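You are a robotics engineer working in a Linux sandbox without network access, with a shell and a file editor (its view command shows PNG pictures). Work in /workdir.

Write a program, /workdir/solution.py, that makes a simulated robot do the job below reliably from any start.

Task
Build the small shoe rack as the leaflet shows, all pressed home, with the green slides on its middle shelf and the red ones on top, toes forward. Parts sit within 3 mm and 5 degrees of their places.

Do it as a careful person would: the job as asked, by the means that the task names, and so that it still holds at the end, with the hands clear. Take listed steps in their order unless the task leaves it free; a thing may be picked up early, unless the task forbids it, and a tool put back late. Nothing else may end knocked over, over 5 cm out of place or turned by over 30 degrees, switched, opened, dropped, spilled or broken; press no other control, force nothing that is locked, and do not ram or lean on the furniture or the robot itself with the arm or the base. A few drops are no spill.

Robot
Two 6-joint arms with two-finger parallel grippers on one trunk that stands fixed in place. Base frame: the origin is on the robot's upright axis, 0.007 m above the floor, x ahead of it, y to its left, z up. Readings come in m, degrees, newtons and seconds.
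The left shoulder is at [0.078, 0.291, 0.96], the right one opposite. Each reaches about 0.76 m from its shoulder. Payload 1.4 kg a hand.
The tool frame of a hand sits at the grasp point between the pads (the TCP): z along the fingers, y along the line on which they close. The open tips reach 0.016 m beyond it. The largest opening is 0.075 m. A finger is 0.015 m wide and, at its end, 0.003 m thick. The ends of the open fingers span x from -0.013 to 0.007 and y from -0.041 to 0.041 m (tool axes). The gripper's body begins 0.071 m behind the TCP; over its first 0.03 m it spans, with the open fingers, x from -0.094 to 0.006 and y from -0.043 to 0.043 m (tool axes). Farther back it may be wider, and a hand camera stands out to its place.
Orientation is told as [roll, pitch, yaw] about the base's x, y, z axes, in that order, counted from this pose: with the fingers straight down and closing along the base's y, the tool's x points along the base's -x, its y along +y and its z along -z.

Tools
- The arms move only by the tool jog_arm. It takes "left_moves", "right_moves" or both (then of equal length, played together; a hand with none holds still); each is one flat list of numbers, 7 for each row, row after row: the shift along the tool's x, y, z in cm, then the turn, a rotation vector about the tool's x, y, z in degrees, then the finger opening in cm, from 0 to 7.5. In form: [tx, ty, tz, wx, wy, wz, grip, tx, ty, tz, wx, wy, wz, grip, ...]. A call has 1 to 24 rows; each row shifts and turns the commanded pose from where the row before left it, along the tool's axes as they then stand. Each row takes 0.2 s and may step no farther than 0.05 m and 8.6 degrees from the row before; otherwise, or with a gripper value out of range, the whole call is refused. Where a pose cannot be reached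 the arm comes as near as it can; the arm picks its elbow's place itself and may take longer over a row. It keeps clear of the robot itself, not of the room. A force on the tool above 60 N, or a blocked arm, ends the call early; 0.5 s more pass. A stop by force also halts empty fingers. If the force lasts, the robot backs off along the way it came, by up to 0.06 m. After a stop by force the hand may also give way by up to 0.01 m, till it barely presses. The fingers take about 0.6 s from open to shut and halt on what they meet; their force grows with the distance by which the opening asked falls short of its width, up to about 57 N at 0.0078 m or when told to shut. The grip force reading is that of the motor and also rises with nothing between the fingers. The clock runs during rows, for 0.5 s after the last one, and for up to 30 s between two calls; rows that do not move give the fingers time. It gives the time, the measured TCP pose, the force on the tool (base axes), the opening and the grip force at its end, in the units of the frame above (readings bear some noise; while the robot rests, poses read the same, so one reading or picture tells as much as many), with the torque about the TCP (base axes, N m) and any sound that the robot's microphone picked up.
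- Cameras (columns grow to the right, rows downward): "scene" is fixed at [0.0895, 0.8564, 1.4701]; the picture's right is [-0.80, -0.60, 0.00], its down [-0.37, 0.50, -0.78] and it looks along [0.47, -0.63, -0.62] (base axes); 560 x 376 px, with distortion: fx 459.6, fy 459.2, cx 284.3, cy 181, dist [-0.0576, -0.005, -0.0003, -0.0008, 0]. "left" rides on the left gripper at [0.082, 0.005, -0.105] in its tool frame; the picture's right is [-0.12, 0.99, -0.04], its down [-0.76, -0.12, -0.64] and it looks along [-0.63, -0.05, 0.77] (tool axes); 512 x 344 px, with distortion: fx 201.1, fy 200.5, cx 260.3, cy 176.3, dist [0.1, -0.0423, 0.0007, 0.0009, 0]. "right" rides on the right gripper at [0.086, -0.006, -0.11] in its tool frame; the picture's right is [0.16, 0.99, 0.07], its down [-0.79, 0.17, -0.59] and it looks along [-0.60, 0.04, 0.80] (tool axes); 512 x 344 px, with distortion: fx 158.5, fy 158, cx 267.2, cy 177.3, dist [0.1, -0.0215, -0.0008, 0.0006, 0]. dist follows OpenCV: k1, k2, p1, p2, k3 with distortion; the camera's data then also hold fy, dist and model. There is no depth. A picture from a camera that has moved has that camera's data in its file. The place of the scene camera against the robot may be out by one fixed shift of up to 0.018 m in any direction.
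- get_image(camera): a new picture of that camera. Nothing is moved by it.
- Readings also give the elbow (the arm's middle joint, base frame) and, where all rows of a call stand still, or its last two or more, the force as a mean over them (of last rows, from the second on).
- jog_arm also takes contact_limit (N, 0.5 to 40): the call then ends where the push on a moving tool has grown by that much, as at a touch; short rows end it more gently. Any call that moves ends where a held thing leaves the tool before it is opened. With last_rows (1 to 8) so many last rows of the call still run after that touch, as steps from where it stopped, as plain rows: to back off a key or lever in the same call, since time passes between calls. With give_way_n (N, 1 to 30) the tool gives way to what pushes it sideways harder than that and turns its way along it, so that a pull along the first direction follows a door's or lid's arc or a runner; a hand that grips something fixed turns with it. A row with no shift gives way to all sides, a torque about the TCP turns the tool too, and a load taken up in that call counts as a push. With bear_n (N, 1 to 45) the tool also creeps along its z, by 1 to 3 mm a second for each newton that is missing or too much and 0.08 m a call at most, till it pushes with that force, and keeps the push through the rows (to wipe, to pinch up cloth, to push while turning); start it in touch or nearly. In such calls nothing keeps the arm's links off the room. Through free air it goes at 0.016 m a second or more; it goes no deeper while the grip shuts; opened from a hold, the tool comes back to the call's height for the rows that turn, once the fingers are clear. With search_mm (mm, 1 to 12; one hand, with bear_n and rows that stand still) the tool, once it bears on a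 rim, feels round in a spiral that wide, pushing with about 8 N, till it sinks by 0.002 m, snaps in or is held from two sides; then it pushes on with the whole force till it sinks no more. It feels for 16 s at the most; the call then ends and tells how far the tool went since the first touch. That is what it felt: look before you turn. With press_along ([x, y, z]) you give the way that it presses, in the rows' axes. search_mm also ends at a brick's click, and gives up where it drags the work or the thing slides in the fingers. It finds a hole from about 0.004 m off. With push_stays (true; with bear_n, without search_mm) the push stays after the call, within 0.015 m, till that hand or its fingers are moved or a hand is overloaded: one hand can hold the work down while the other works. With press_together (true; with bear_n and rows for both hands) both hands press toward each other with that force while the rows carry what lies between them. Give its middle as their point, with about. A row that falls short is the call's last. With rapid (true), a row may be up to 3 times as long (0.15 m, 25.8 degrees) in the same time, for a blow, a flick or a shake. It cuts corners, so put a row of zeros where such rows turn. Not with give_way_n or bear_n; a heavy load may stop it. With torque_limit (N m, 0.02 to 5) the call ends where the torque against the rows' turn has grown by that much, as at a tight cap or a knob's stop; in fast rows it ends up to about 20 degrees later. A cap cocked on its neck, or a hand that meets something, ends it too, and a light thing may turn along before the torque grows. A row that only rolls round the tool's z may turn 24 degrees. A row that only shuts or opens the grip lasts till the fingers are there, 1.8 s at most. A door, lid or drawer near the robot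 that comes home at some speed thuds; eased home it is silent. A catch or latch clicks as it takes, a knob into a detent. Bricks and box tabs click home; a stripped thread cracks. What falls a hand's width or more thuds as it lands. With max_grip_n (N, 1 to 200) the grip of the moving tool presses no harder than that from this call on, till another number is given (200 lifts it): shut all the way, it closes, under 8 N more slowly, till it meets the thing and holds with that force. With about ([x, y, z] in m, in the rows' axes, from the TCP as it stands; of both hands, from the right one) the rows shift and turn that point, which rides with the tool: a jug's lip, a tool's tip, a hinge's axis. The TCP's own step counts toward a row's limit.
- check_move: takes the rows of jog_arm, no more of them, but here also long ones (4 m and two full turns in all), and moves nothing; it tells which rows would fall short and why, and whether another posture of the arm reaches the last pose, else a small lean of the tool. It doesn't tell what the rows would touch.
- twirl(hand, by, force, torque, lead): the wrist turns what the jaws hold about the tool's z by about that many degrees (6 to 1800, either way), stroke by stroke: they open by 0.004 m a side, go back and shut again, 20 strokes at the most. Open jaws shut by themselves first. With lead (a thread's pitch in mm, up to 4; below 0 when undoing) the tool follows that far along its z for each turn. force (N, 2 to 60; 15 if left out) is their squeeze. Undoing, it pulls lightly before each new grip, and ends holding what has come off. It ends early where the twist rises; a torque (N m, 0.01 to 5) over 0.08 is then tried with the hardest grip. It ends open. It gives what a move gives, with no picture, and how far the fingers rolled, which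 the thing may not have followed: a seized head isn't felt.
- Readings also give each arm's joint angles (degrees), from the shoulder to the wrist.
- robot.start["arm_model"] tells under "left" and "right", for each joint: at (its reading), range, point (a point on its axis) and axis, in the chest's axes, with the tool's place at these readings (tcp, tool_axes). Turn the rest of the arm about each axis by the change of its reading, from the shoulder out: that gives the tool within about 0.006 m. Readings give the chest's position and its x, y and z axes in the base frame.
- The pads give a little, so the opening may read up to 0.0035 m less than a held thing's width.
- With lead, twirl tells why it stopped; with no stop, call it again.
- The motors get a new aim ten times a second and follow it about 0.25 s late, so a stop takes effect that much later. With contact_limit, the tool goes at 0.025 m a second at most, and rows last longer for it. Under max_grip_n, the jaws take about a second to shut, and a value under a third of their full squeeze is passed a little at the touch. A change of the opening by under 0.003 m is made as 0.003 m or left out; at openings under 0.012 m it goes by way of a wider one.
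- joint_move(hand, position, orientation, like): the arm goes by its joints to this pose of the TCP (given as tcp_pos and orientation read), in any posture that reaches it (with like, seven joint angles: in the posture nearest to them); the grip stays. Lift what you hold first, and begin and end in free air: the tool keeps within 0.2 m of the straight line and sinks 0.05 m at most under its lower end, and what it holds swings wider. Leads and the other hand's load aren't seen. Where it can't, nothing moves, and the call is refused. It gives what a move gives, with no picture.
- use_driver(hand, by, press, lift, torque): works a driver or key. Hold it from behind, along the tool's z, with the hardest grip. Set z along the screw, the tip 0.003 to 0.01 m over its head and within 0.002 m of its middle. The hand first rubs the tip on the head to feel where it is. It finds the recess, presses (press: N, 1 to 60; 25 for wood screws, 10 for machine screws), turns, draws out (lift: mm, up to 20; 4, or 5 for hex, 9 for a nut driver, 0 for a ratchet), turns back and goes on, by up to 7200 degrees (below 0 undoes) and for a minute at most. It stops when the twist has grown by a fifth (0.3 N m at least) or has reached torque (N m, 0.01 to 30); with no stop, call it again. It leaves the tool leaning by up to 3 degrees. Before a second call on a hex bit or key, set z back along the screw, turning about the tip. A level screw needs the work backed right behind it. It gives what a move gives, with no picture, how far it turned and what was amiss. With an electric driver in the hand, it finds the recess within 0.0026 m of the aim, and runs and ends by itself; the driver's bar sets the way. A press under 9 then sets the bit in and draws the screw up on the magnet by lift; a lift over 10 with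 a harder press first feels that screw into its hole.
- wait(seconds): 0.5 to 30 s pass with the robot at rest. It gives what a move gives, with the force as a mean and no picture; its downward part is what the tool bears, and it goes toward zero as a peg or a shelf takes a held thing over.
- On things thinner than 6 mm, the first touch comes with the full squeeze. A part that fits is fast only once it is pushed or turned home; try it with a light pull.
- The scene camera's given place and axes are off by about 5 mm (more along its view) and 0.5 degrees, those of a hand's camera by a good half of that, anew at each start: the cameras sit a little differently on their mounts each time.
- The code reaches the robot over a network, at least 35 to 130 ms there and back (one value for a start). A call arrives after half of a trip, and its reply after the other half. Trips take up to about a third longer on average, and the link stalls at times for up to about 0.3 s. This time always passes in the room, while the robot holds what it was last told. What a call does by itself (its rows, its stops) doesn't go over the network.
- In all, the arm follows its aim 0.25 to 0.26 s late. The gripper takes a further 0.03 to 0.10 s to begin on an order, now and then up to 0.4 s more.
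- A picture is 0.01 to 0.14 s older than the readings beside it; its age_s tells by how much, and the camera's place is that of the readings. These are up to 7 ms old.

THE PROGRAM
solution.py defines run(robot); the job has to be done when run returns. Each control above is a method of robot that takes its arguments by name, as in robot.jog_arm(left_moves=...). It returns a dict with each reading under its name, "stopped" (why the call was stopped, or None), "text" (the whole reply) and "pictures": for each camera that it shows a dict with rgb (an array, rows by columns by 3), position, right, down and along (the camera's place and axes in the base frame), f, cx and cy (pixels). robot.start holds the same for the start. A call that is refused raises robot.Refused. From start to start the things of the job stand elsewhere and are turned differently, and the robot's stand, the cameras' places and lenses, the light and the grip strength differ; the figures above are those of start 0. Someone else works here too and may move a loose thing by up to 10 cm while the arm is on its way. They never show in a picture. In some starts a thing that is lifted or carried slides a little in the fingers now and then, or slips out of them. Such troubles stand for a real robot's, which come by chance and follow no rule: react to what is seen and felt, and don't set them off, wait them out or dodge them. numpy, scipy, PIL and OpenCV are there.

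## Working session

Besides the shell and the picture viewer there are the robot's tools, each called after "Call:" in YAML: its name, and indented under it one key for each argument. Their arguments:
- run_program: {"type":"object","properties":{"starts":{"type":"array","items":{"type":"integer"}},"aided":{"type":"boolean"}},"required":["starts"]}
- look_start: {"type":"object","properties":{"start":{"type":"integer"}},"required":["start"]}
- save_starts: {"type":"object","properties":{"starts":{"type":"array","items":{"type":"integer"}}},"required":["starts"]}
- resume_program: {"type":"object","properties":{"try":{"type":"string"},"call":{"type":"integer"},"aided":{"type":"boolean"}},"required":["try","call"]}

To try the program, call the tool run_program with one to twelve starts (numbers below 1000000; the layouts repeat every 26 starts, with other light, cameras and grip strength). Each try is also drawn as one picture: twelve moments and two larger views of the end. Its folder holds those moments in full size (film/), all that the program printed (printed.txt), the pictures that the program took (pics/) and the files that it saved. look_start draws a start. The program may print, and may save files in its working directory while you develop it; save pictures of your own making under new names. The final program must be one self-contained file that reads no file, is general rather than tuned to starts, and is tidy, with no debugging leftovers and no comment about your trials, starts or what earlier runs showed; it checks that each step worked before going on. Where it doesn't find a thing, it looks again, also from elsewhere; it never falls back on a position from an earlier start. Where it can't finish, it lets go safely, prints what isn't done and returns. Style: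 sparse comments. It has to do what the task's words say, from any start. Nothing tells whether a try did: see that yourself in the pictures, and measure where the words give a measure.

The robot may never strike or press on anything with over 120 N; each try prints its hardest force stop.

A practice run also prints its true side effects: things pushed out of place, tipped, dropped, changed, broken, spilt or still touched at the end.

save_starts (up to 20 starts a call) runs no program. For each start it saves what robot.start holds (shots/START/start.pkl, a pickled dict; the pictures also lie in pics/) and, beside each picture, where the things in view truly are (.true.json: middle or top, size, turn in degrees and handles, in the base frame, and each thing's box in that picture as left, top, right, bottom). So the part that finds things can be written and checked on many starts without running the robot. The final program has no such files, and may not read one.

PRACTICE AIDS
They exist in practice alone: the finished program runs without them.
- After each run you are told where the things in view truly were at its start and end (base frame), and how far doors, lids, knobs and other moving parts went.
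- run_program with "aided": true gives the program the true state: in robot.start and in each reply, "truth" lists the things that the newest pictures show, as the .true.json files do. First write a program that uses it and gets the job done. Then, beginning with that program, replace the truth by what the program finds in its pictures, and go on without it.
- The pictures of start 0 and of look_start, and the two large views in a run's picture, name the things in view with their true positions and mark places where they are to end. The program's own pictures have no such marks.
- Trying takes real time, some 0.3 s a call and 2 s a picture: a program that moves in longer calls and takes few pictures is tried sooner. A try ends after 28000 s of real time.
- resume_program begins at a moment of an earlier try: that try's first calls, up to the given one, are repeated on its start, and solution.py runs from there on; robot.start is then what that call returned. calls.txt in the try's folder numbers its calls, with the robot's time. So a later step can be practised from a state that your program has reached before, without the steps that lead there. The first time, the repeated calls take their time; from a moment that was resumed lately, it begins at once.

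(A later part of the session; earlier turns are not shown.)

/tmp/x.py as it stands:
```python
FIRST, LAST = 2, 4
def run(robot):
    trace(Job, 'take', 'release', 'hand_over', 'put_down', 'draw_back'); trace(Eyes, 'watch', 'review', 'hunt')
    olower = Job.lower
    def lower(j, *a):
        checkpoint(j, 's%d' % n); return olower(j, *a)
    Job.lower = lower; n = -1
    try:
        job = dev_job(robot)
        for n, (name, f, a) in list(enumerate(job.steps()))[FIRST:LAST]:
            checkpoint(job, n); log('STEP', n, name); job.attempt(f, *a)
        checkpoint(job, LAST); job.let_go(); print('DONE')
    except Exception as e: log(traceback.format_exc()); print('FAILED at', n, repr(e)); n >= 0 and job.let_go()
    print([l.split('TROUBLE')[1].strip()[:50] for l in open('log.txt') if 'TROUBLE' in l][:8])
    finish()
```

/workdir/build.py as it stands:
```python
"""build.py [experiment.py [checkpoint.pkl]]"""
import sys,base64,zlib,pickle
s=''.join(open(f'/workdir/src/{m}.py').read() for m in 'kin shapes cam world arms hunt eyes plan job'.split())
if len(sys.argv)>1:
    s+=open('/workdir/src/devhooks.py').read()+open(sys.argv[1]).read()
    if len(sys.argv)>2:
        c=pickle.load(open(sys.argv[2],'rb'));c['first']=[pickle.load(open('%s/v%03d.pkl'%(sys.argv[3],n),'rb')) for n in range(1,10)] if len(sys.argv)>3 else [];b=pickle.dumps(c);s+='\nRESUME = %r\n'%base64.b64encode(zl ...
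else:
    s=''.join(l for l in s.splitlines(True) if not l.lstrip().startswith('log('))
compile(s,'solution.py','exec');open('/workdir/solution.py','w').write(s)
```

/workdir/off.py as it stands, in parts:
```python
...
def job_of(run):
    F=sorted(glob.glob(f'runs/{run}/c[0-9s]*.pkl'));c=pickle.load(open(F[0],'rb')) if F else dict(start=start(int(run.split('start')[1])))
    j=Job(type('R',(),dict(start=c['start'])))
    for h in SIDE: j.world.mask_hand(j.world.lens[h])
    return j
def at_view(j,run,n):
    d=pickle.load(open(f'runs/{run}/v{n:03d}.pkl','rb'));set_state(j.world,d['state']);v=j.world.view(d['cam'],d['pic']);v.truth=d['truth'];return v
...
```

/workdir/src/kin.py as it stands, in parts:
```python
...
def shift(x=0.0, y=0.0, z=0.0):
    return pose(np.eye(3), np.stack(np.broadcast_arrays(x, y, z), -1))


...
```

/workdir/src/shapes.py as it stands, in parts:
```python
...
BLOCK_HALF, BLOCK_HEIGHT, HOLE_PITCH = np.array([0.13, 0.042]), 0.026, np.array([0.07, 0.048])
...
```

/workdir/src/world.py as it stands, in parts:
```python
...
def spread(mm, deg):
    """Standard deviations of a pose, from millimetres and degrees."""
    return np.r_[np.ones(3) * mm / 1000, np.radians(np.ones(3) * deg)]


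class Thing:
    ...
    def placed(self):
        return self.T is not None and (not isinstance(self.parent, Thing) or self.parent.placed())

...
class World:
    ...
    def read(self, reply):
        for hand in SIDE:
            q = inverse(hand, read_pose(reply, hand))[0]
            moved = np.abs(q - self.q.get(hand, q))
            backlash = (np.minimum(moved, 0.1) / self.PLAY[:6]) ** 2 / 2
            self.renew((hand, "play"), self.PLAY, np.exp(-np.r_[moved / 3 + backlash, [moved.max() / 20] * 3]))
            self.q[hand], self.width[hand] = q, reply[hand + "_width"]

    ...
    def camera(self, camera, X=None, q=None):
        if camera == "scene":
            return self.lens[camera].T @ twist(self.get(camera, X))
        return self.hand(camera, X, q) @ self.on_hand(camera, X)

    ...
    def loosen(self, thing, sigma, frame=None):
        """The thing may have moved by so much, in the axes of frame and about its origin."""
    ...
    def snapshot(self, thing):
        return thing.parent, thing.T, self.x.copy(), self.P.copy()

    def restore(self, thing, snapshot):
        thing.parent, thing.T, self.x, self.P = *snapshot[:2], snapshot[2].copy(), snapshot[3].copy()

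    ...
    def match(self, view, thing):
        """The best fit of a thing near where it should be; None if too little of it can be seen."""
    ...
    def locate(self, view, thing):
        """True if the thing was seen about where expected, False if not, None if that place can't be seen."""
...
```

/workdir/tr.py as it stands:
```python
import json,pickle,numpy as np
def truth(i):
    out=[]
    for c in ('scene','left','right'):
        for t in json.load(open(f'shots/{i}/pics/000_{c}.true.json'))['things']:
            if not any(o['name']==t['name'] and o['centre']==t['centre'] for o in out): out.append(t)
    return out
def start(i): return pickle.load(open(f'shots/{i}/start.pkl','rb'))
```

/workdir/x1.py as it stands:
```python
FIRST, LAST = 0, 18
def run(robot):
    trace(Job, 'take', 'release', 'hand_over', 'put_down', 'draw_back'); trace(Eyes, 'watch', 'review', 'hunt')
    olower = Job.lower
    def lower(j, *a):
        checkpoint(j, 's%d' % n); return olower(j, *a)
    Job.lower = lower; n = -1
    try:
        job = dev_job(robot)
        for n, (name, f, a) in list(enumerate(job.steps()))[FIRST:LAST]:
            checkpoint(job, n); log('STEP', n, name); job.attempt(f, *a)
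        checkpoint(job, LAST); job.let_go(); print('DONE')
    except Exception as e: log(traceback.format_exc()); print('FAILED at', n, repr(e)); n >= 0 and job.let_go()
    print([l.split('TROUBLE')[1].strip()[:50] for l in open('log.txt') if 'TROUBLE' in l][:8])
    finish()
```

View /workdir/v/a.png

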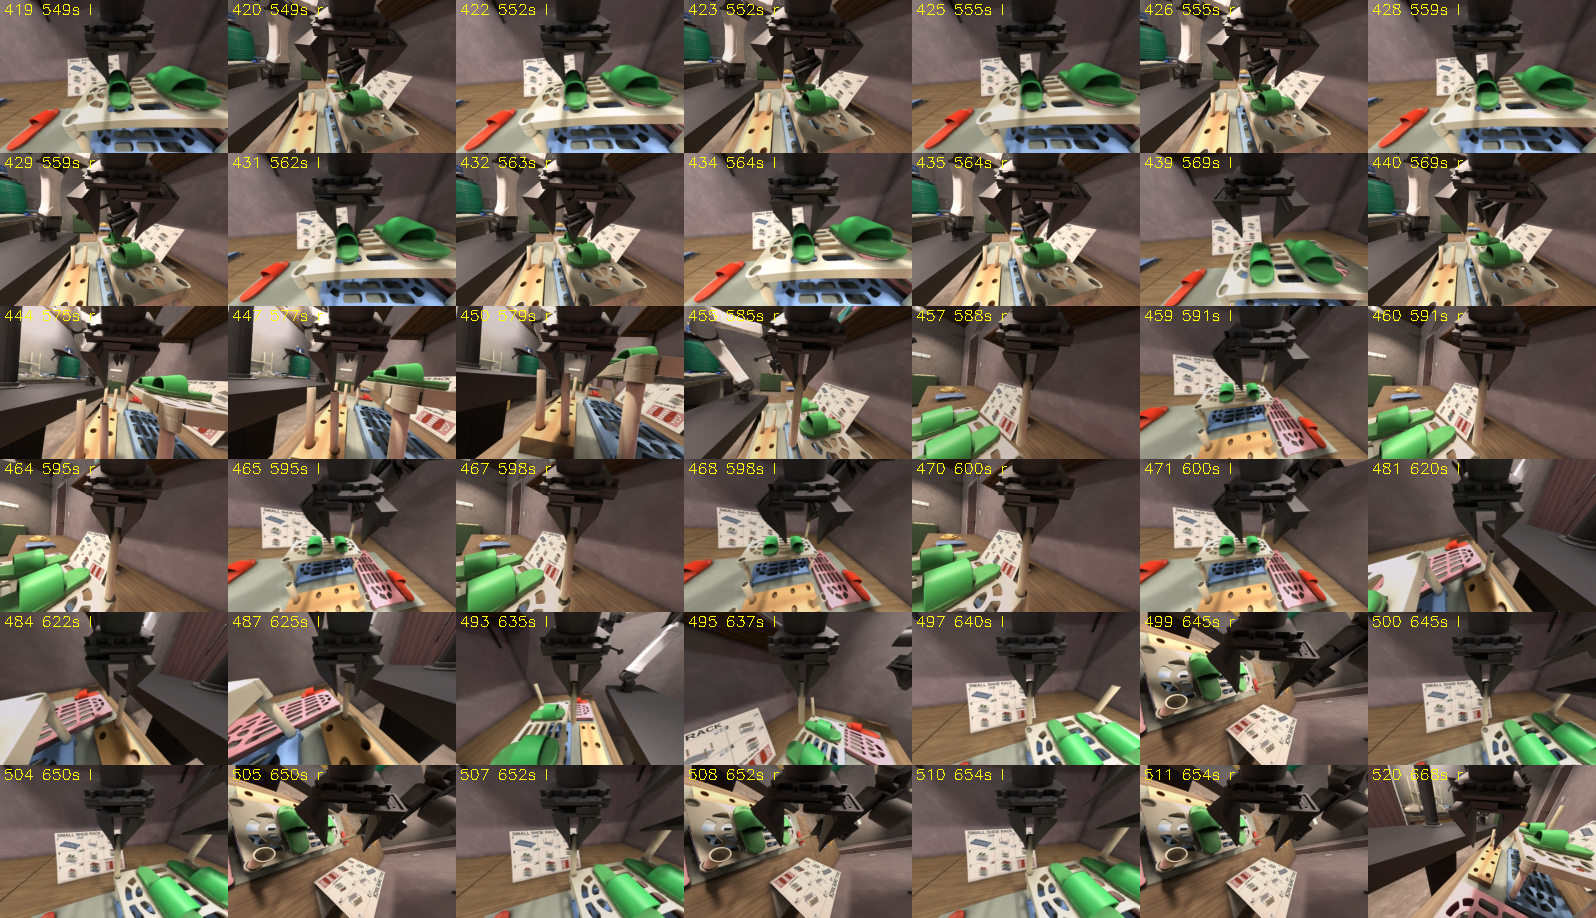

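```bash
cd /workdir && sed 's/FIRST, LAST = 0, 18/FIRST, LAST = 0, 1/' x1.py > /tmp/x.py && python build.py /tmp/x.py; grep -n "HOLE\|BLOCK" src/shapes.py; ls runs/068_start281; cat src/cam.py
```

```text
12:BLOCK_HALF, BLOCK_HEIGHT, HOLE_PITCH = np.array([0.13, 0.042]), 0.026, np.array([0.07, 0.048])
13:BLOCK_HOLES = np.array([[*HOLE_PITCH * [i - 1.5, j - 0.5], 0.006] for i in range(4) for j in range(2)])
116:BLOCK_BOX = [[*-BLOCK_HALF, 0], [*BLOCK_HALF, BLOCK_HEIGHT]]
122:BLOCK = Shape([box_corners(*BLOCK_BOX)], 0.003, 0.004, [BLOCK_BOX])
calls.txt
film
film.png
pics
printed.txt
solution.py


# ---------------------------------------------------------------- pictures

TINTS = {"blue": (-0.6, 0.3, 1.0), "cream": (0.6, 0.3, 0.1), "pink": (0.9, -0.6, 0.4),
         "green": (-0.8, 1.4, -0.6), "red": (1.0, -0.9, -0.1), "wood": (0.8, 0.4, -1.2), "pale": (0.2, 0.4, 0.4)}
VIVID, IVORY = ("green", "red"), np.float32([0.61, 0.6, 0.518])


class View:
    """One picture, its lens and the camera's pose as the robot reports it."""

    def __init__(self, camera, picture):
        self.camera = camera
        self.rgb = np.ascontiguousarray(picture["rgb"], np.uint8)
        self.h, self.w = self.rgb.shape[:2]
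        u, _, vt = np.linalg.svd(np.array([picture["right"], picture["down"], picture["along"]], float).T)
        self.T = pose(u @ vt, picture["position"])
        self.f = np.float32([picture["f"], picture.get("fy", picture["f"])])
        self.c = np.float32([picture["cx"], picture["cy"]])
        self.dist = [float(k) for k in picture.get("dist", np.zeros(5))]
        self.soft = cv2.GaussianBlur(self.rgb.astype(np.float32), (0, 0), 0.6)
        self.mask = np.zeros((self.h, self.w), np.uint8)
        self.glare = cv2.erode(np.uint8(np.median(self.soft, 2) > 248), None)
        r = np.linspace(0, 3, 600)
        bent = self.bend(r, 0 * r, r * r)[0]
        self.rim = float(r[np.argmax(np.r_[np.diff(bent) < 0.002, True])] ** 2)

    def bend(self, x, y, r2):
        k1, k2, p1, p2, k3 = self.dist
        k = 1 + r2 * (k1 + r2 * (k2 + r2 * k3))
        return x * k + 2 * p1 * x * y + p2 * (r2 + 2 * x * x), y * k + p1 * (r2 + 2 * y * y) + 2 * p2 * x * y

    def project(self, P):
        """Pixels of points (camera axes) and whether they lie in the picture."""
        z = np.maximum(P[..., 2], 1e-3)
        x, y = np.clip(P[..., 0] / z, -9, 9), np.clip(P[..., 1] / z, -9, 9)
        r2 = x * x + y * y
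        u, v = self.bend(x, y, np.minimum(r2, self.rim))
        u, v = u * self.f[0] + self.c[0], v * self.f[1] + self.c[1]
        inside = (u > 3) & (v > 3) & (u < self.w - 4) & (v < self.h - 4)
        return np.stack([u, v], -1), inside & (z > 0.01) & (r2 < 0.9 * self.rim)

    def cover(self, pieces, margin=4):
        mask = self.mask.copy()
        for piece in pieces:
            cv2.fillConvexPoly(mask, cv2.convexHull(np.int32(self.project(piece)[0])), 255)
        self.mask = cv2.dilate(mask, None, iterations=margin)

    def shows(self, P):
        uv, inside = self.project(P)
        return uv, inside & (sample(self.mask, uv) == 0)

    def tinted(self, colour):
        """How much of a colour each pixel has; for a vivid one, whatever the shade. With no colour: less shade, more hue."""
        if colour is None:
            return 2 * self.soft - 1.4 * (self.soft @ IVORY)[..., None] * IVORY
        image = self.soft @ np.float32(TINTS[colour if colour in VIVID or self.glare.mean() < 0.1 else "pale"])
        return 300 * image / (self.soft.sum(2) + 30) if colour in VIVID else image


def sample(image, uv):
    flat = np.asarray(uv, np.float32).reshape(-1, 2)
    n = len(flat)
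    grid = np.zeros((n + -n % 512 or 512, 2), np.float32)
    grid[:n] = flat
    out = cv2.remap(image, grid.reshape(-1, 512, 2), None, cv2.INTER_LINEAR, borderMode=cv2.BORDER_REPLICATE)
    return out.reshape(len(grid), -1)[:n].reshape(uv.shape[:-1] + image.shape[2:])


def edge_frame(view, T, edges):
    """Pixels of edge points, outward normals there, and how a shift of each point moves it along its normal."""
    P = apply(T, edges[:, :3])
    uv = view.project(P)[0]
    flow = (view.project(P[:, None] + 1e-4 * T[:3, :3].T)[0] - uv[:, None]) / 1e-4
    along = unit(np.einsum("ni,nij->nj", edges[:, 3:6], flow))
    normal = np.stack([along[:, 1], -along[:, 0]], 1)
    slope = np.einsum("nij,nj->ni", flow, normal)
    way = np.where((slope * edges[:, 6:9]).sum(1) < 0, -1, 1)[:, None]
    return uv, normal * way, slope * way


def find_edges(image, uv, normal, reach, floor):
    """Offset along each normal to where a one-channel image falls most, or a colour image changes most."""
    reach = reach[:, None]
    most = np.ceil(reach.max()) + 1.5
    steps = np.arange(-most, most + 0.1, 0.5)
    line, aside = uv[:, None] + steps[:, None] * normal[:, None], (normal[:, ::-1] * [0.8, -0.8])[:, None]
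    profile = (sample(image, line + aside) + sample(image, line - aside)) / 2
    fall = profile[:, :-2] - profile[:, 2:]
    if fall.ndim == 3:
        fall = length(fall)
    a, b, c, at = fall[:, :-2], fall[:, 1:-1], fall[:, 2:], steps[2:-2]
    merit = b * ((b >= a) & (b > c) & (np.abs(at) <= reach)) * (1 - 0.6 * (at / reach) ** 2)
    i, k = np.arange(len(uv)), merit.argmax(1)
    a, b, c = a[i, k], b[i, k], c[i, k]
    offset = at[k] + 0.25 * (a - c) / np.minimum(a - 2 * b + c, -1e-6)
    found = (merit[i, k] > 0) & (b > floor)
    return np.where(found, offset, 0), found * np.clip(b / (3 * floor), 0, 1)


def astride(edges, inset):
    """Points just inside the edges, followed by points just outside."""
    return np.vstack([edges[:, :3] + way * inset * edges[:, 6:9] for way in (-1, 1)])


def contrast(view, image, poses, pairs):
    """For each pose, how plainly the inner points of the pairs stand out from the outer ones."""
    uv, ok = view.shows(apply(np.float32(poses), pairs))
    inner, outer = np.split(sample(image, uv), 2, 1)
    if image.ndim == 3:
        merit = np.tanh(length(inner - outer) / 40) - 0.2
    else:
        merit = np.tanh((inner - outer) / (0.15 * np.abs(inner) + 8))
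    return (merit * np.logical_and(*np.split(ok, 2, 1))).mean(1)


def likely_shifts(view, image, T, spread, blur, edges, inset, rng):
    """The few shifts of pose T, drawn from its spread, that suit the picture best."""
    pairs = np.float32(astride(edges[rng.permutation(len(edges))[:140]], inset))
    root = np.linalg.cholesky(spread).T

    def merit(Z):
        return contrast(view, image, T @ twist(Z @ root), pairs) - 0.004 * (Z * Z).sum(1)

    Z = np.vstack([np.zeros(6), 1.3 * rng.normal(size=(int(np.clip(200 * blur ** 2, 80, 3000)), 6))])
    score = merit(Z)
    keep = int(np.clip(5 * blur, 3, 24))
    for step in np.geomspace(0.5, min(0.25, 0.2 / blur), 3 if blur < 1 else 6):
        Z = Z[np.argsort(-score)[:keep]]
        tries = Z[:, None] + step * rng.normal(size=(len(Z), 30, 6)) * (np.arange(30) > 0)[:, None]
        score = merit(tries.reshape(-1, 6)).reshape(len(Z), -1)
        Z, score = tries[np.arange(len(Z)), score.argmax(1)], score.max(1)
        keep = max(3, keep * 3 // 4)
    return Z[np.argsort(-score)[:1 if blur < 1 else 3]] @ root


class Fit:
    """A shift of pose T that puts a shape's edges on the picture's, its information, and the share of edges met."""

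    EDGE_NOISE, SHARED_NOISE, FAINTEST = 0.5, 0.1, 2.5

    def __init__(self, view, image, T, spread, visible_edges, start, coarse=False):
        self.count, self.share, self.unclear = 0, 0.0, 1.0
        # Two further unknowns: how far blur moves every edge, and how much of a thin wall counts to the top.
        prior = np.diag([0.0] * 6 + [1 / 0.25 ** 2, 1 / 0.2 ** 2])
        prior[:6, :6] = inv(spread)
        usual = np.r_[np.zeros(7), 0.25]
        x = np.r_[start, usual[6:]]
        for reach in (5, 3.5, 2.5, 1.5, 1.5):
            at = T @ twist(x)
            edges = visible_edges(at)
            if len(edges) < 12:
                return
            uv, normal, slope = edge_frame(view, at, edges)
            span = np.clip((slope * edges[:, 6:9]).sum(1) * 0.008, 1.5, reach)
            offset, weight = find_edges(image, uv, normal, span, self.FAINTEST)
            if coarse:
                offset += 0.3 + find_edges(view.soft, uv + (offset[:, None] + 0.3) * normal, normal, 0 * span + 1.5, self.FAINTEST)[0]
            wall = np.maximum(-slope[:, 2] * edges[:, 9], 0)
            J = np.c_[slope @ rot(x[3:6]).T, np.cross(edges[:, :3], slope), np.ones(len(uv)), wall * np.exp(-(wall / 3) ** 2)]
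            offset -= J[:, 6:] @ x[6:]
            step, noise = np.zeros(8), self.EDGE_NOISE ** 2 + len(uv) * self.SHARED_NOISE ** 2
            for width in (1.0, 0.5, 0.3, 0.25):
                w = weight / (1 + ((offset - J @ step) / max(reach * width, 0.6)) ** 2) ** 2 / noise
                info = J.T @ (J * w[:, None]) + prior
                step = np.linalg.solve(info, J.T @ (w * offset) - prior @ (x - usual))
            x += step
        met = (weight > 0) & (np.abs(offset - J @ step) < np.maximum(0.0005 * length(slope), 0.8))
        telling = met | (sample(view.glare, uv) == 0)
        self.edges, self.met, self.unclear = edges[telling], met[telling], 1 - telling.mean()
        self.count, self.share = met.sum(), met.sum() / (0.9 * telling + 0.1).sum()
        log(uv=(self, uv[telling]))
        self.shift, self.spread, self.pose = x[:6], inv(info)[:6, :6], T @ twist(x)
        self.surprise = np.sqrt(x[:6] @ prior[:6, :6] @ x[:6])
```

Call:
run_program:
  starts: [281]
  aided: true

```text
start 281: the program ran to its end; ended at 138 s after 108 calls; force stops 0; side effects: none; picture: runs/069_start281/film.png
truly, at the start (base frame, m): small blue shelf middle [0.434, 0.135, 0.758], turned -74.0 degrees; small green slide middle [0.187, 0.508, 0.769], turned -180.0 degrees; small green slide middle [0.562, -0.217, 0.769], turned 17.0 degrees; small red slide middle [0.385, -0.266, 0.769], turned 2.0 degrees; small red slide middle [0.364, 0.524, 0.769], turned 7.0 degrees; small cream shelf middle [0.327, 0.383, 0.758], turned 8.0 degrees; small pink shelf middle [0.438, -0.117, 0.758], turned -166.0 degrees; short tube middle [0.322, -0.005, 0.814], turned 11.0 degrees; short tube middle [0.274, -0.016, 0.814], turned 59.0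 degrees; short tube middle [0.306, 0.065, 0.814], turned -100.0 degrees; short tube middle [0.258, 0.054, 0.814], turned -168.0 degrees; short tube middle [0.29, 0.135, 0.814], turned 118.0 degrees; short tube middle [0.242, 0.124, 0.814], turned 68.0 degrees; short tube middle [0.274, 0.205, 0.814], turned 158.0 degrees; short tube middle [0.226, 0.194, 0.814], turned -108.0 degrees; tube block middle [0.274, 0.095, 0.756], turned 103.0 degrees
truly, at the end (base frame, m): small blue shelf middle [0.434, 0.137, 0.758], turned -74.0 degrees; small green slide middle [0.187, 0.508, 0.769], turned -180.0 degrees; small green slide middle [0.562, -0.217, 0.769], turned 17.0 degrees; small red slide middle [0.385, -0.266, 0.769], turned 2.0 degrees; small red slide middle [0.364, 0.524, 0.769], turned 7.0 degrees; small cream shelf middle [0.327, 0.383, 0.758], turned 8.0 degrees; small pink shelf middle [0.438, -0.117, 0.758], turned -166.0 degrees; short tube middle [0.322, -0.006, 0.814], turned 10.0 degrees; short tube middle [0.274, -0.016, 0.814], turned 58.0 degrees; short tube middle [0.306, 0.065, 0.814], turned -100.0 degrees; short tube middle [0.258, 0.054, 0.814], turned -169.0 degrees; short tube middle [0.535, 0.019, 0.827], turned -150.0 degrees; short tube middle [0.243, 0.124, 0.814], turned 68.0 degrees; short tube middle [0.275, 0.205, 0.814], turned 158.0 degrees; short tube middle [0.227, 0.194, 0.814], turned -108.0 degrees
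DONE
[]
cpu 20 MB 279
```

```bash
cd /workdir && cp old/final_c.py solution.py && head -40 runs/069_start281/log.txt | cut -c1-260; for f in t5[1-8].py t[1-8].py; do echo "== $f: $(head -c 250 $f)"; done
```

```text
[   12 #7]   view 1 scene sh0(586,0.99,0.1) sh1(583,0.98,0.1) S:sh2=578,1.00 BL3(301,0.60,0.6) gr4(126,0.93,0.1) gr5(78,0.90,0.3) re6(128,0.96,0.5) re7(109,0.97,0.3)
[   12 #7]   view 2 left sh1(578,0.98,1.6) sh2(437,0.99,0.8) sh0(268,1.00,0.6) gr4(73,0.92,1.4) re7(58,0.94,1.1)
[   12 #7]   view 3 right sh2(552,1.00,1.3) sh1(515,1.00,0.9) gr4(105,0.88,0.7) re6(92,0.88,1.1)
[   18 #12]   view 4 scene sh1(562,0.98,0.2) sh0(407,0.99,0.1) sh2(165,1.00,0.4) BL3(270,0.60,0.4) gr4(43,0.65,0.3) re6(45,0.88,0.3)
[   18 #12]   view 5 left sh2(522,0.99,0.6) sh1(385,0.98,0.6) gr4(82,0.95,0.6) re6(92,0.98,2.0)
[   18 #12]   view 6 right sh1(585,0.99,1.5) sh0(425,0.96,0.7) sh2(335,1.00,1.5) !BL3(278,0.57,1.7) S:tu3=False gr4(74,0.80,1.6) re7(77,0.97,0.6)
[   26 #17]   view 7 scene sh1(552,0.98,0.2) sh0(272,0.99,0.1) sh2(176,1.00,0.1) BL3(286,0.62,0.3) gr4(51,0.84,0.3) re6(39,0.89,0.1)
[   26 #17]   view 8 left sh0(575,0.99,0.6) sh1(570,0.96,0.4) sh2(370,0.99,0.8) gr5(109,0.75,1.2) re7(127,0.91,0.4)
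[   26 #17]   view 9 right sh2(553,1.00,0.7) sh1(389,1.00,0.4) gr4(104,0.95,1.0) re6(128,1.00,0.8)
[   26 #17] cre [ 3. -6.  6.] -0.9 | blu [-2. -5.  6.] -0.9 | pin [-7. -4.  6.] -1.6 | tub [ 13. -72.   6.] -1.3 | gre [-10.  -7.   6.] -0.7 | gre [ 7. -4.  6.] -1.2 | red [-8. -3.  6.] -1.7 | red [ 6. -8.  6.] -0.5 1.0208572549872472
[   26 #17] CHECKPOINT 0
[   26 #17] STEP 0 a tube on the blue shelf
[   31 #18] > take left tube9 tilt 30
[   35 #21]   view 10 left bl1(318,0.97,1.2) pi2(395,1.00,0.6) !BL3(380,0.49,1.0) tu9(69,0.88,1.1)
[   35 #21]   view 11 scene bl1(447,0.99,0.1) cr0(188,0.99,0.2) pi2(577,1.00,0.0) BL3(278,0.62,0.2) tu9(38,0.93,0.3)
[   37 #24]   view 12 left bl1(327,0.98,1.3) pi2(363,0.99,0.5) !BL3(353,0.53,0.6) tu9(80,0.94,0.8)
[   37 #24]   view 13 scene bl1(427,0.99,0.1) cr0(205,0.99,0.1) pi2(577,1.00,0.0) BL3(279,0.62,0.2) tu9(28,0.88,0.3)
[   40 #27]   view 14 left bl1(360,0.97,0.7) pi2(275,0.98,0.3) BL3(293,0.65,0.7) tu9(90,0.96,0.2)
[   40 #27]   view 15 scene bl1(416,0.99,0.1) cr0(219,0.99,0.1) pi2(577,1.00,0.0) BL3(281,0.62,0.2) tu9(17,0.81,0.2)
[   40 #27] grip miss [2.1 0.4 1.4] [ 0.03  0.04 -0.22] nudge 0.0 40.0
[   43 #29] width 0.0154 0.016333716079795956
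[   47 #32]   view 16 left bl1(304,0.96,1.1) pi2(292,0.98,0.4) tu9(75,0.88,0.4)
[   47 #32] slip [-0.4  0.   0.1] [ 0.1  -0.12 -0.06]
[   50 #34]   view 17 left pi2(265,0.97,1.2) tu9(78,0.92,0.5)
[   50 #34] slip [-0.5  0.1  0.2] [ 0.04 -0.14 -0.05]
[   50 #34] CHECKPOINT s0
[   50 #34] > watch right  
[   53 #38]   view 18 right bl1(259,0.96,1.0) pi2(382,0.97,1.8) tu9(90,1.00,0.6)
[   53 #38]   view 19 left pi2(217,0.89,0.3) tu9(81,0.98,0.5)
[   53 #38]   view 20 scene bl1(414,1.00,0.2) cr0(135,0.92,0.1) pi2(234,1.00,0.3)
[   58 #42]   view 21 left bl1(77,0.95,2.2) pi2(237,0.92,1.0) tu9(76,0.92,0.2)
[   58 #42]   view 22 right bl1(245,0.93,0.6) pi2(379,0.97,0.7) tu9(85,1.00,0.3)
[   58 #42] seen [-1.9 -1.3  5.2] [ 3.4 -1.  -0.1] aim [0. 0.]
[   61 #45]   view 23 left bl1(70,0.96,0.4) pi2(233,0.91,0.2) tu9(80,0.96,0.2)
[   61 #45]   view 24 right bl1(248,0.94,0.3) pi2(380,0.97,0.2) tu9(85,0.99,0.3)
[   61 #45] seen [ 0.9 -1.3  6.8] [ 1.9 -2.7  0.8] aim [0. 0.]
[   65 #48]   view 25 left bl1(84,0.97,0.6) pi2(249,0.94,0.2) tu9(78,0.94,0.2)
[   65 #48]   view 26 right bl1(245,0.93,0.2) pi2(379,0.97,0.2) tu9(73,0.99,0.4)
[   65 #48] seen [-1.6  0.2 -0. ] [ 3.4 -3.2  1.1] aim [0. 0.]
[   68 #51]   view 27 left bl1(74,0.95,0.3) pi2(239,0.92,0.7) tu9(79,0.95,0.1)
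== t51.py: exec(open('off.py').read())
import tracemalloc
run='060_start9';j=job_of(run);w=j.world;F=sorted(glob.glob(f'runs/{run}/v*.pkl'));n=int(F[-1][-7:-4])
v=at_view(j,run,n);tube=w.fallen()[0];T=w.place(tube)
print(n,v.camera,apply(inv(w.place(w.shelves[0
== t52.py: exec(open('off.py').read())
run='060_start9';j=job_of(run);w=j.world;v=at_view(j,run,307);tube=w.fallen()[0];T=w.place(tube);s=w.size
for h in SIDE:
  for along in (0.016,0.04):
    G=[(t,sh,pose(tool_axes(0,t),(TUBE_LENGTH*s-along)*UP)@shift(z=-sh))
== t53.py: exec(open('off.py').read())
import re
for run in sys.argv[1:]:
    j=job_of(run);w=j.world;L=open(f'runs/{run}/log.txt').read().split('\n')
    for i,l in enumerate(L):
        if '] hunt 0' in l and '> take' in L[i+1]:
            for m in L[i+2:i+9
== t54.py: import pickle,glob,re,sys,numpy as np
for run in sorted(glob.glob('runs/%s*'%sys.argv[1])):
    L=open(run+'/log.txt').read().split('\n');out=[]
    for i,l in enumerate(L):
        if '] push left' in l or re.search(r'STEP (5|14) ',l):
            n
== t55.py: exec(open('off.py').read())
for run in sys.argv[1:]:
    j=job_of(run);w=j.world;out=[]
    for n in (5,6,7,13,14,15,17):
        f=f'runs/{run}/c{n}.pkl'
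        if os.path.exists(f):
            set_state(w,pickle.load(open(f,'rb'))['state']);b,c,p
== t56.py: """t56.py RUN: true slide errors along (toward toe) and across"""
import sys,pickle,glob,numpy as np
E=[]
for r in sorted(glob.glob('runs/%s_*'%sys.argv[1])):
    if 'DONE' not in open(r+'/printed.txt').read(): continue
    D=[pickle.load(open(f,'rb'
== t57.py: exec(open('off.py').read())
ims=[]
for a in sys.argv[1:]:
    run,n,k=a.split(':');j=job_of(run);w=j.world;v=at_view(j,run,int(n));t=w.things[int(k)]
    f=w.match(v,t);print(a,f and (f.count,f.share,f.unclear,f.blur))
    ims+=[cv2.resize(v.rgb[::-1
== t58.py: exec(open('off.py').read())
import re
R={}
for d in sorted(glob.glob('runs/067_*')):
    run=d[5:];j=job_of(run);w=j.world
    for l in open(d+'/log.txt'):
        g=re.search(r'view (\d+) ',l);ks={int(k) for k,s in re.findall(r'(?:re|gr)(\d)\(\d+,([
== t1.py: exec(open('mock.py').read().split("if __name__")[0])
oroute=Arms.route
def route(a,hand,goal):
    try: return oroute(a,hand,goal)
    except Trouble:
        w=a.world;th=w.held(hand);ob=w.obstacles(hand,[th]);fr,bx=ob[0][:2]
        for q in np.lin
== t2.py: exec(open('mock.py').read().split("if __name__")[0])
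def to_pink(i):
    job=Job(type('R',(),dict(start=start(i))));world_from_truth(job,i);w=job.world;b,c,p=w.shelves
    for k,t in enumerate(w.tubes): w.put(t,(b,c)[k//4],shift(*CORNERS[k%4]-SOCKET_
== t3.py: exec(open('off.py').read())
from scipy.optimize import least_squares
from scipy.sparse import lil_matrix
def ratio(v,c): return 300*v.tinted(TINTS[c])/(v.soft.sum(2)+30)
D=[]
for run in sorted(glob.glob('runs/02[37]*'))+sorted(glob.glob('runs/018*'))
== t4.py: exec(open('off.py').read())
from scipy.optimize import least_squares
from scipy.sparse import lil_matrix
D=pickle.load(open('/tmp/D.pkl','rb'))
names='xh hl hw xt tl tw ww zbh zbm zbt zth ztm ztt ins x0 x1 w0 w1 zs r0 r1 ex'.split()
P0=np.array([-67,
== t5.py: exec(open('off.py').read())
S=[]
for run in ['023_start0','023_start11','023_start16','027_start0','027_start11','027_start16','018_start4','018_start0']:
    j=job_of(run);w=j.world;c=0
    for f in sorted(glob.glob(f'runs/{run}/v*.pkl'))[12:110]:
 
== t6.py: exec(open('t2.py').read().split("if __name__=")[0]);exec(open('t1.py').read().split("\n",1)[1].split("for i in map")[0])
for i in map(int,sys.argv[1:]):
    job,goal=to_pink(i);w=job.world;OUT.clear();t=time.time()
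    for h in SIDE: w.q[h]=job.arms.
== t7.py: exec(open('t2.py').read().split("if __name__=")[0])
def span(P,h,sl,T):
    G=P.grips(sl,h);c=P.rate_grips(h,sl,T,G).min(-1);o=''
    for k,n in enumerate('ht'):
        t=[round(180-tilt_of(g.T))*(1 if g.T[2,0]<.01 else -1) for g,c_ in zip(G,c) if c
== t8.py: exec(open('t2.py').read().split("if __name__=")[0])
exec(open("t1.py").read().split("\n",1)[1].split("for i in map")[0])
for i in map(int,sys.argv[1:]):
    job=Job(type('R',(),dict(start=start(i))));world_from_truth(job,i);w=job.world;b,c,p=w.shelve
```

```bash
cd /workdir && cat off.py; ls shots | wc -l; ls shots | sort -n | tr '\n' ' '; echo; for d in runs/*; do [ -f $d/v009.pkl ] && [ -f $d/c0.pkl ] && echo -n "${d#runs/} "; done; echo; nproc; free -g; df -h . | tail -1
```

```text
"""Offline replay helpers."""
import os,sys
os.environ['MODS']='kin shapes cam world arms hunt eyes plan job devhooks';os.environ['OMP_NUM_THREADS']=os.environ['OPENBLAS_NUM_THREADS']='1'
exec(open('/workdir/dev.py').read())
def log(*a,uv=None):
    if uv: uv[0].uv=uv[1]
    else: print(*a)
def job_of(run):
    F=sorted(glob.glob(f'runs/{run}/c[0-9s]*.pkl'));c=pickle.load(open(F[0],'rb')) if F else dict(start=start(int(run.split('start')[1])))
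    j=Job(type('R',(),dict(start=c['start'])))
    for h in SIDE: j.world.mask_hand(j.world.lens[h])
    return j
def at_view(j,run,n):
    d=pickle.load(open(f'runs/{run}/v{n:03d}.pkl','rb'));set_state(j.world,d['state']);v=j.world.view(d['cam'],d['pic']);v.truth=d['truth'];return v
def overlay(w,v,things=None,k=2,fits=()):
    im=cv2.resize(v.rgb,None,fx=k,fy=k,interpolation=cv2.INTER_CUBIC)
    for t in (w.known() if things is None else things):
        T=scaled(inv(w.camera(v.camera))@w.place(t),1/w.size);uv,ok=v.project(apply(T,t.shape.edges(inv(T)[:3,3])[:,:3]))
        for u in uv[ok]: cv2.circle(im,tuple(int(a) for a in (u+.5)*k),0 if k<3 else 1,(255,0,255),-1)
    for f in fits:
        if f and f.count:
            for u,m in zip(f.uv,f.met): cv2.circle(im,tuple(int(a) for a in (u+.5)*k),1,(0,255,0) if m else (255,0,0),-1)
    cv2.drawContours(im,[c*k for c in cv2.findContours(v.mask,cv2.RETR_LIST,cv2.CHAIN_APPROX_SIMPLE)[0]],-1,(255,255,0))
    return im if v.camera=='scene' else im[::-1,::-1]
def crop(w,v,th,size=400,extra=None,fit=None):
    T=scaled(inv(w.camera(v.camera))@w.place(th),1/w.size);uv,ok=v.project(apply(T,th.shape.edges(inv(T)[:3,3])[:,:3]))
    c=((uv.min(0)+uv.max(0))/2);r=np.ptp(uv,axis=0).max()*.62;k=size/2/r
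    im=cv2.warpAffine(v.rgb,np.array([[k,0,size/2-k*c[0]],[0,k,size/2-k*c[1]]]),(size,size),flags=cv2.INTER_CUBIC)
    im=np.uint8(255*(im/255)**.7)
    if fit is None:
        for u in uv[ok]: cv2.circle(im,tuple(int(round(a)) for a in (u-c)*k+size/2),1,(255,0,255),-1)
    elif fit and fit.count:
        for u,m in zip(fit.uv,fit.met): cv2.circle(im,tuple(int(round(a)) for a in (u-c)*k+size/2),1,(0,0,255) if m else (255,0,255),-1)
    return im if v.camera=='scene' else im[::-1,::-1]
def tile(ims,c=4):
    ims=list(ims)+[ims[0]*0]*(-len(ims)%c);cv2.imwrite('v/a.png',np.vstack([np.hstack(ims[i:i+c]) for i in range(0,len(ims),c)])[...,::-1])
def tour_view(j,d):
    set_state(j.world,d['state']);v=j.world.view(d['cam'],d['pic']);v.truth=d['truth'];return v
42
0 1 2 3 4 5 6 7 8 9 10 11 12 13 14 15 16 17 18 19 20 21 22 23 24 25 26 27 28 29 30 31 32 33 34 35 36 37 38 39 55 206 
060_start1 060_start8 060_start9 063_start10 063_start11 063_start12 063_start13 063_start14 063_start15 063_start16 063_start8 064_start34 064_start36 064_start37 064_start38 064_start39 064_start40 064_start41 064_start42 067_start62 067_start63 067_start64 067_start65 067_start66 067_start67 067_start68 067_start69 067_start70 067_start71 069_start281 
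2
               total        used        free      shared  buff/cache   available
Mem:               3           0           3           0           0           3
Swap:              0           0           0
/dev/vda        252G   20G   62G  25% /
```

View /workdir/runs/069_start281/pics/000_scene.png

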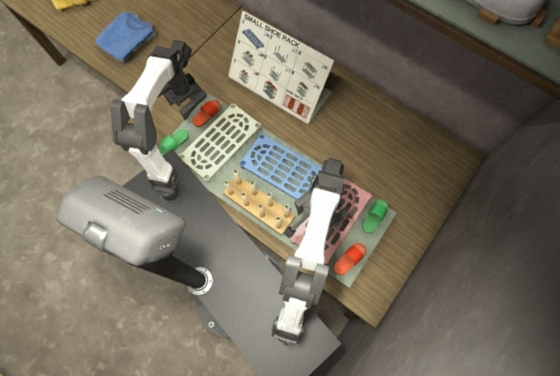

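```bash
cd /workdir && cat dev.py && cat > t60.py <<'E'
exec(open('off.py').read())
runs=[d[5:] for d in sorted(glob.glob('runs/*')) if os.path.exists(d+'/v009.pkl') and os.path.exists(d+'/c0.pkl')]
for run in runs[int(sys.argv[1])::2]:
    j=job_of(run);w=j.world;out=[]
    for n in range(1,10):
        v=at_view(j,run,n);b=w.block
        if not b.placed(): out.append('?');continue
        for s in w.shelves:
            s.placed() and w.locate(v,s)
        T0=b.T.copy();r=[]
        for k in (0,1,-1):
            b.T=T0@shift(k*HOLE_PITCH[0]*w.size);f=w.match(v,b);r.append('--' if f is None else '%02d'%min(99,100*f.share))
        out.append(v.camera[0]+'/'.join(r))
    print(run,' '.join(o for o in out if '--/--/--' not in o),flush=True)
E
(python t60.py 0 > /tmp/a0 & python t60.py 1 > /tmp/a1; wait); cat /tmp/a0 /tmp/a1
```

```text
import pickle,json,sys,os,glob,time
PIXEL_CENTRE=0.0
for _m in os.environ.get('MODS','kin cam').split(): exec(compile(open(f'/workdir/src/{_m}.py').read(),f'src/{_m}.py','exec'))
from tr import truth,start
np.set_printoptions(precision=4,suppress=True,linewidth=170)
def tpose(t,top=True):
    return pose(rz(t['yaw']),[*t['centre'][:2],t['foot_top_z'][1 if top else 0]])
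def thing(T,n): return [t for t in T if n in t['name']]
def grid(ims,n):
    ims=list(ims);ims+=[ims[0]*0]*(-len(ims)%n)
    return np.vstack([np.hstack(ims[i:i+n]) for i in range(0,len(ims),n)])
def show(im,name='a'): cv2.imwrite(f'/workdir/v/{name}.png',np.ascontiguousarray(im[...,::-1] if im.ndim==3 else im))
def rect(v,T,hx,hy,res):
    X,Y=np.meshgrid(np.arange(-hx,hx,res),np.arange(hy,-hy,-res))
    uv,ok=v.project(apply(T,np.stack([X,Y,0*X],-1)))
    return cv2.remap(v.rgb,uv.astype(np.float32),None,cv2.INTER_CUBIC)*ok[...,None].astype(np.uint8)
COL=[(200,0,0),(0,140,0),(0,0,220),(200,120,0),(150,0,150),(0,150,150),(0,0,0)]
def plot(series,w=250,h=230,title='',line=True):
    im=np.full((h,w,3),255,np.uint8);A=np.vstack([np.c_[a,b] for a,b in series]);lo,hi=A.min(0),A.max(0)+1e-9
    f=lambda p:np.int32((p-lo)/(hi-lo)*[w-45,30-h]+[38,h-18])
    o=f(np.zeros(2));cv2.line(im,(int(o[0]),0),(int(o[0]),h),(200,)*3);cv2.line(im,(0,int(o[1])),(w,int(o[1])),(200,)*3)
    for k,(a,b) in enumerate(series):
        p=f(np.c_[a,b])
        if line: cv2.polylines(im,[p],False,COL[k%7],1,cv2.LINE_AA)
        for u in p: cv2.circle(im,tuple(u),2,COL[k%7],-1)
    for t,u in(('%.2g'%lo[0],(30,h-4)),('%.2g'%hi[0],(w-35,h-4)),('%.2g'%lo[1],(0,h-18)),('%.2g'%hi[1],(0,12)),(title,(w//2,12))): cv2.putText(im,t,u,0,.38,(0,0,0))
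    return im
060_start1 s75/48/74 l92/58/69 r91/68/60 s82/47/62 l85/56/52 r76/66/61 s81/54/53 l90/68/63 r89/82/62
060_start9 s93/61/76 l92/58/-- s90/63/72 r75/62/-- s89/65/76 l--/56/--
063_start11 ? ? ? s81/47/74 l89/--/46 r86/60/65 s78/44/72 l97/53/--
063_start13 ? ? ? s92/63/80 l82/47/43 r77/50/-- s92/58/69 l90/32/33
063_start15 s86/66/47 l89/62/42 r--/39/-- s85/64/48 l82/52/-- r90/45/59 s85/59/57 l85/57/68 r--/48/--
063_start8 s90/55/78 l87/50/76 r88/--/43 s87/59/74 l--/--/61 r84/74/79 s88/52/74 l88/52/--
064_start36 s87/71/51 l92/68/52 r--/33/-- s86/60/46 l--/54/-- r93/51/57 s86/44/41 l88/32/34
064_start38 s82/37/44 l75/58/34 r89/58/85 s80/22/39 l79/27/36 r88/29/18 s81/13/32 l97/--/11 r91/35/38
064_start40 s82/75/73 l--/63/-- r84/68/51 l93/51/74 r73/44/-- l--/59/-- r86/58/56
064_start42 l96/55/79 r93/80/45 s87/61/50 l90/53/46 r81/52/-- s84/59/-- l94/46/-- r82/55/48
067_start63 s80/56/67 l--/50/-- s77/61/69 l77/--/72 r87/71/69 s80/61/64 l87/54/--
067_start65 ? ? ? s82/63/42 l85/70/59 r82/80/55 s82/65/45 l89/71/57 r92/48/--
067_start67 s86/67/63 l88/75/53 r93/58/-- s87/73/58 l78/56/-- r88/52/69 s87/76/60 l87/70/63 r92/52/--
067_start69 ? ? ? s59/60/59 r92/67/00 s59/65/60 l66/48/42
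067_start71 s00/--/58 l91/60/-- r86/73/60 s95/66/-- l91/54/80 r83/71/-- l94/48/-- r90/78/63
060_start8 s90/54/80 l87/59/77 r89/--/50 s87/58/74 l--/--/00 r83/72/82 s88/55/73 l86/52/--
063_start10 s84/52/69 l--/--/42 r86/62/-- s83/49/72 l--/45/-- r81/65/67 s83/61/73 l76/--/62 r--/56/--
063_start12 s81/80/48 r93/60/86 s84/69/42 l90/50/-- r87/73/63 s75/73/45 r90/63/77
063_start14 s80/57/47 l--/58/-- r87/70/47 s79/53/56 l90/49/52 r--/44/-- s83/54/58 l--/49/-- r87/59/52
063_start16 s83/56/71 s88/49/64 l90/53/55 r--/60/-- s86/49/66 l--/42/-- r85/--/49
064_start34 s93/60/66 l94/64/84 s93/61/72 l86/83/71 r84/74/78 s94/60/72 l91/37/42
064_start37 s84/28/29 r--/--/48 s86/36/33 r60/31/30 s86/40/33
064_start39 s75/--/69 l90/48/85 s92/69/80 l88/73/71 r78/51/-- l92/67/86
064_start41 ? ? ? s87/55/43 l--/54/-- r88/48/72 s88/61/41 l79/65/64
067_start62 ? ? ? ? ? ? s90/75/55 l94/84/56 r--/52/--
067_start64 s90/61/55 l77/64/66 r96/60/87 s91/50/52 l81/62/79 r87/--/73 s91/55/53 r94/56/82
067_start66 r91/60/80 s83/58/44 l91/58/52 r--/--/57 r89/50/41
067_start68 l--/52/-- r92/--/69 s91/56/61 l91/50/38 r--/57/-- l92/40/-- r81/68/45
067_start70 s90/49/80 l95/51/73 r--/--/52 s87/43/67 r83/50/76 s83/41/73 l87/56/--
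069_start281 s61/62/64 r47/47/-- s60/61/67 l--/29/-- r57/--/83 s61/56/73 l--/--/00
```

```bash
cd /workdir && cat > t61.py <<'E'
exec(open('off.py').read())
runs=[d[5:] for d in sorted(glob.glob('runs/*')) if os.path.exists(d+'/v009.pkl') and os.path.exists(d+'/c0.pkl')]
for run in runs[int(sys.argv[1])::2]:
    j=job_of(run);w=j.world;out=[];b=w.block;t0=time.time()
    for n in (1,4,7):
        V=[at_view(j,run,n+i) for i in range(3)]
        if not b.placed(): out.append('?');continue
        for v in V:
            for s in w.shelves: s.placed() and w.locate(v,s)
        before=w.snapshot(b);r=[]
        for k in (0,1,-1):
            b.T=b.T@shift(k*HOLE_PITCH[0]*w.size);w.loosen(b,spread([4,4,1.5],[.7,.7,2]))
            F=[w.locate(v,b) and b.fit for v in V];r.append('%4d'%sum(f.count*f.share**4 for f in F if f)+''.join('.' if f is None else 'x' if f is False else str(min(9,int(f.share*10))) for f in F).join('()'));w.restore(b,before)
        out.append(''.join(r))
    print('%-12s'%run,' |'.join(out),'%.1f'%(time.time()-t0),flush=True)
E
(python t61.py 0 > /tmp/a0 & python t61.py 1 > /tmp/a1; wait); cat /tmp/a0 /tmp/a1
```

```text
060_start1   1159(799)  76(xx6) 357(776) | 863(887) 150(xx7)  57(xx6) |1038(899) 296(668) 141(x66) 5.2
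060_start9    737(99.)  85(6x.) 177(7..) | 627(9.8) 147(6.6) 216(7..) | 485(9..) 115(6x.) 236(7..) 3.5
063_start11  ? | 759(898)  68(x.6) 310(7x9) | 526(89.)  51(x6.) 119(7..) 2.6
063_start13  ? | 908(997) 316(77x) 300(8x.) | 821(99.) 292(76.) 454(88.) 2.7
063_start15   914(89.) 210(66x)   0(xx.) |1038(889) 128(6xx)  90(x.6) | 699(88.) 104(6xx) 145(66.) 4.1
063_start8    776(888)   0(xx.) 277(77x) | 628(8.8) 144(x.7) 345(767) | 655(89.)  45(x6.) 213(7..) 4.2
064_start36   613(88.) 237(77x)   0(xx.) | 669(8.9) 186(76x)   0(x.x) | 535(88.) 260(77.)  58(x6.) 3.9
064_start38   785(879) 123(76x) 235(6x8) | 459(787)  65(6xx) 249(x77) | 718(898) 158(7.6) 229(6x8) 3.7
064_start40   685(8.8) 429(867) 182(7.x) | 591(.97)   0(.xx) 196(.7.) | 296(..8)   0(..x)  82(..6) 3.4
064_start42   756(.99) 140(.x8) 113(.8x) | 884(898) 192(667)   0(xx.) | 623(898)   0(xxx)   0(..x) 3.8
067_start63   257(8..)   0(xx.) 106(6..) | 698(788) 124(x.7) 424(788) | 525(89.)   0(xx.) 139(6..) 3.9
067_start65  ? | 831(888) 408(777)   0(xxx) | 854(899) 233(77x)  74(x6.) 3.0
067_start67  1146(989) 142(x7x)  78(6x.) |1051(989) 111(6xx) 220(6.6) |1013(989) 206(67x) 184(66.) 4.1
067_start69  ? | 324(6.9) 185(6.7)  72(6..) |  63(x6.) 101(6x.)  71(6x.) 2.5
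067_start71   649(.98) 153(.66) 105(6.6) | 964(998) 114(6x6) 288(.8.) | 654(.99) 156(.x7)  59(..6) 3.8
060_start8    815(888)   0(xx.) 279(77x) | 683(8.8) 152(x.7) 363(768) | 614(88.)   0(xx.) 193(7..) 4.0
063_start10   372(8.8)  46(x.6) 109(7x.) | 436(8.8)  70(xx6) 180(7.6) | 381(88.)   0(x.x) 123(7x.) 3.6
063_start12   660(8.9) 155(8.x) 266(x.8) | 751(898) 154(7x6) 120(x.7) | 538(8.9) 147(7.6) 173(x.8) 3.8
063_start14   642(8.8) 157(xx7)   0(x.x) | 638(88.)   0(xxx)   0(xx.) | 648(8.8)   0(xxx) 231(6.7) 4.9
063_start16   345(8..)   0(x..) 124(6..) | 677(88.)  36(xx6) 228(76.) | 517(8.8)   0(xx.) 182(7.x) 3.7
064_start34  1161(99.) 165(66.) 427(68.) |1070(988) 354(687) 568(878) | 959(99.)  65(x6.) 451(86.) 4.0
064_start37   196(8..)  38(6..)  50(6..) | 210(8.x)  83(7.x)  43(6.x) | 207(8..)  87(7..)  35(6..) 2.6
064_start39   407(.9.)   0(.x.) 285(78.) | 802(997) 267(77x) 207(86.) | 367(.9.) 105(.6.) 193(.8.) 3.2
064_start41  ? | 812(8.9)   0(xxx) 152(x.7) | 612(87.)  51(x6.)  64(x6.) 2.9
067_start62  ? |? | 435(88.) 257(78x)  24(6x.) 1.1
067_start64  1012(979)  42(x6x) 249(x68) | 839(988)  73(x6.) 206(x87) | 778(9.9)   0(x.x) 154(x.8) 4.1
067_start66   476(..9)  69(..6) 264(..8) | 842(89.)  90(x6.)  46(xx6) | 413(..9) 132(..7) 175(..7) 3.6
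067_start68   205(..9)   0(.x.)  65(..7) | 741(99.) 161(6x6)  96(7x.) | 347(.98)  62(.x7)   0(..x) 3.6
067_start70   529(89.)   0(xx.) 240(87x) | 595(8.8)   0(x.x) 296(7.7) | 507(89.)  39(x6.) 126(7..) 3.8
069_start281   69(6.x)   0(x.x) 232(8..) | 101(7.x)  51(6x.) 426(7.9) |  69(6..)  47(6..) 187(8..) 3.1
```

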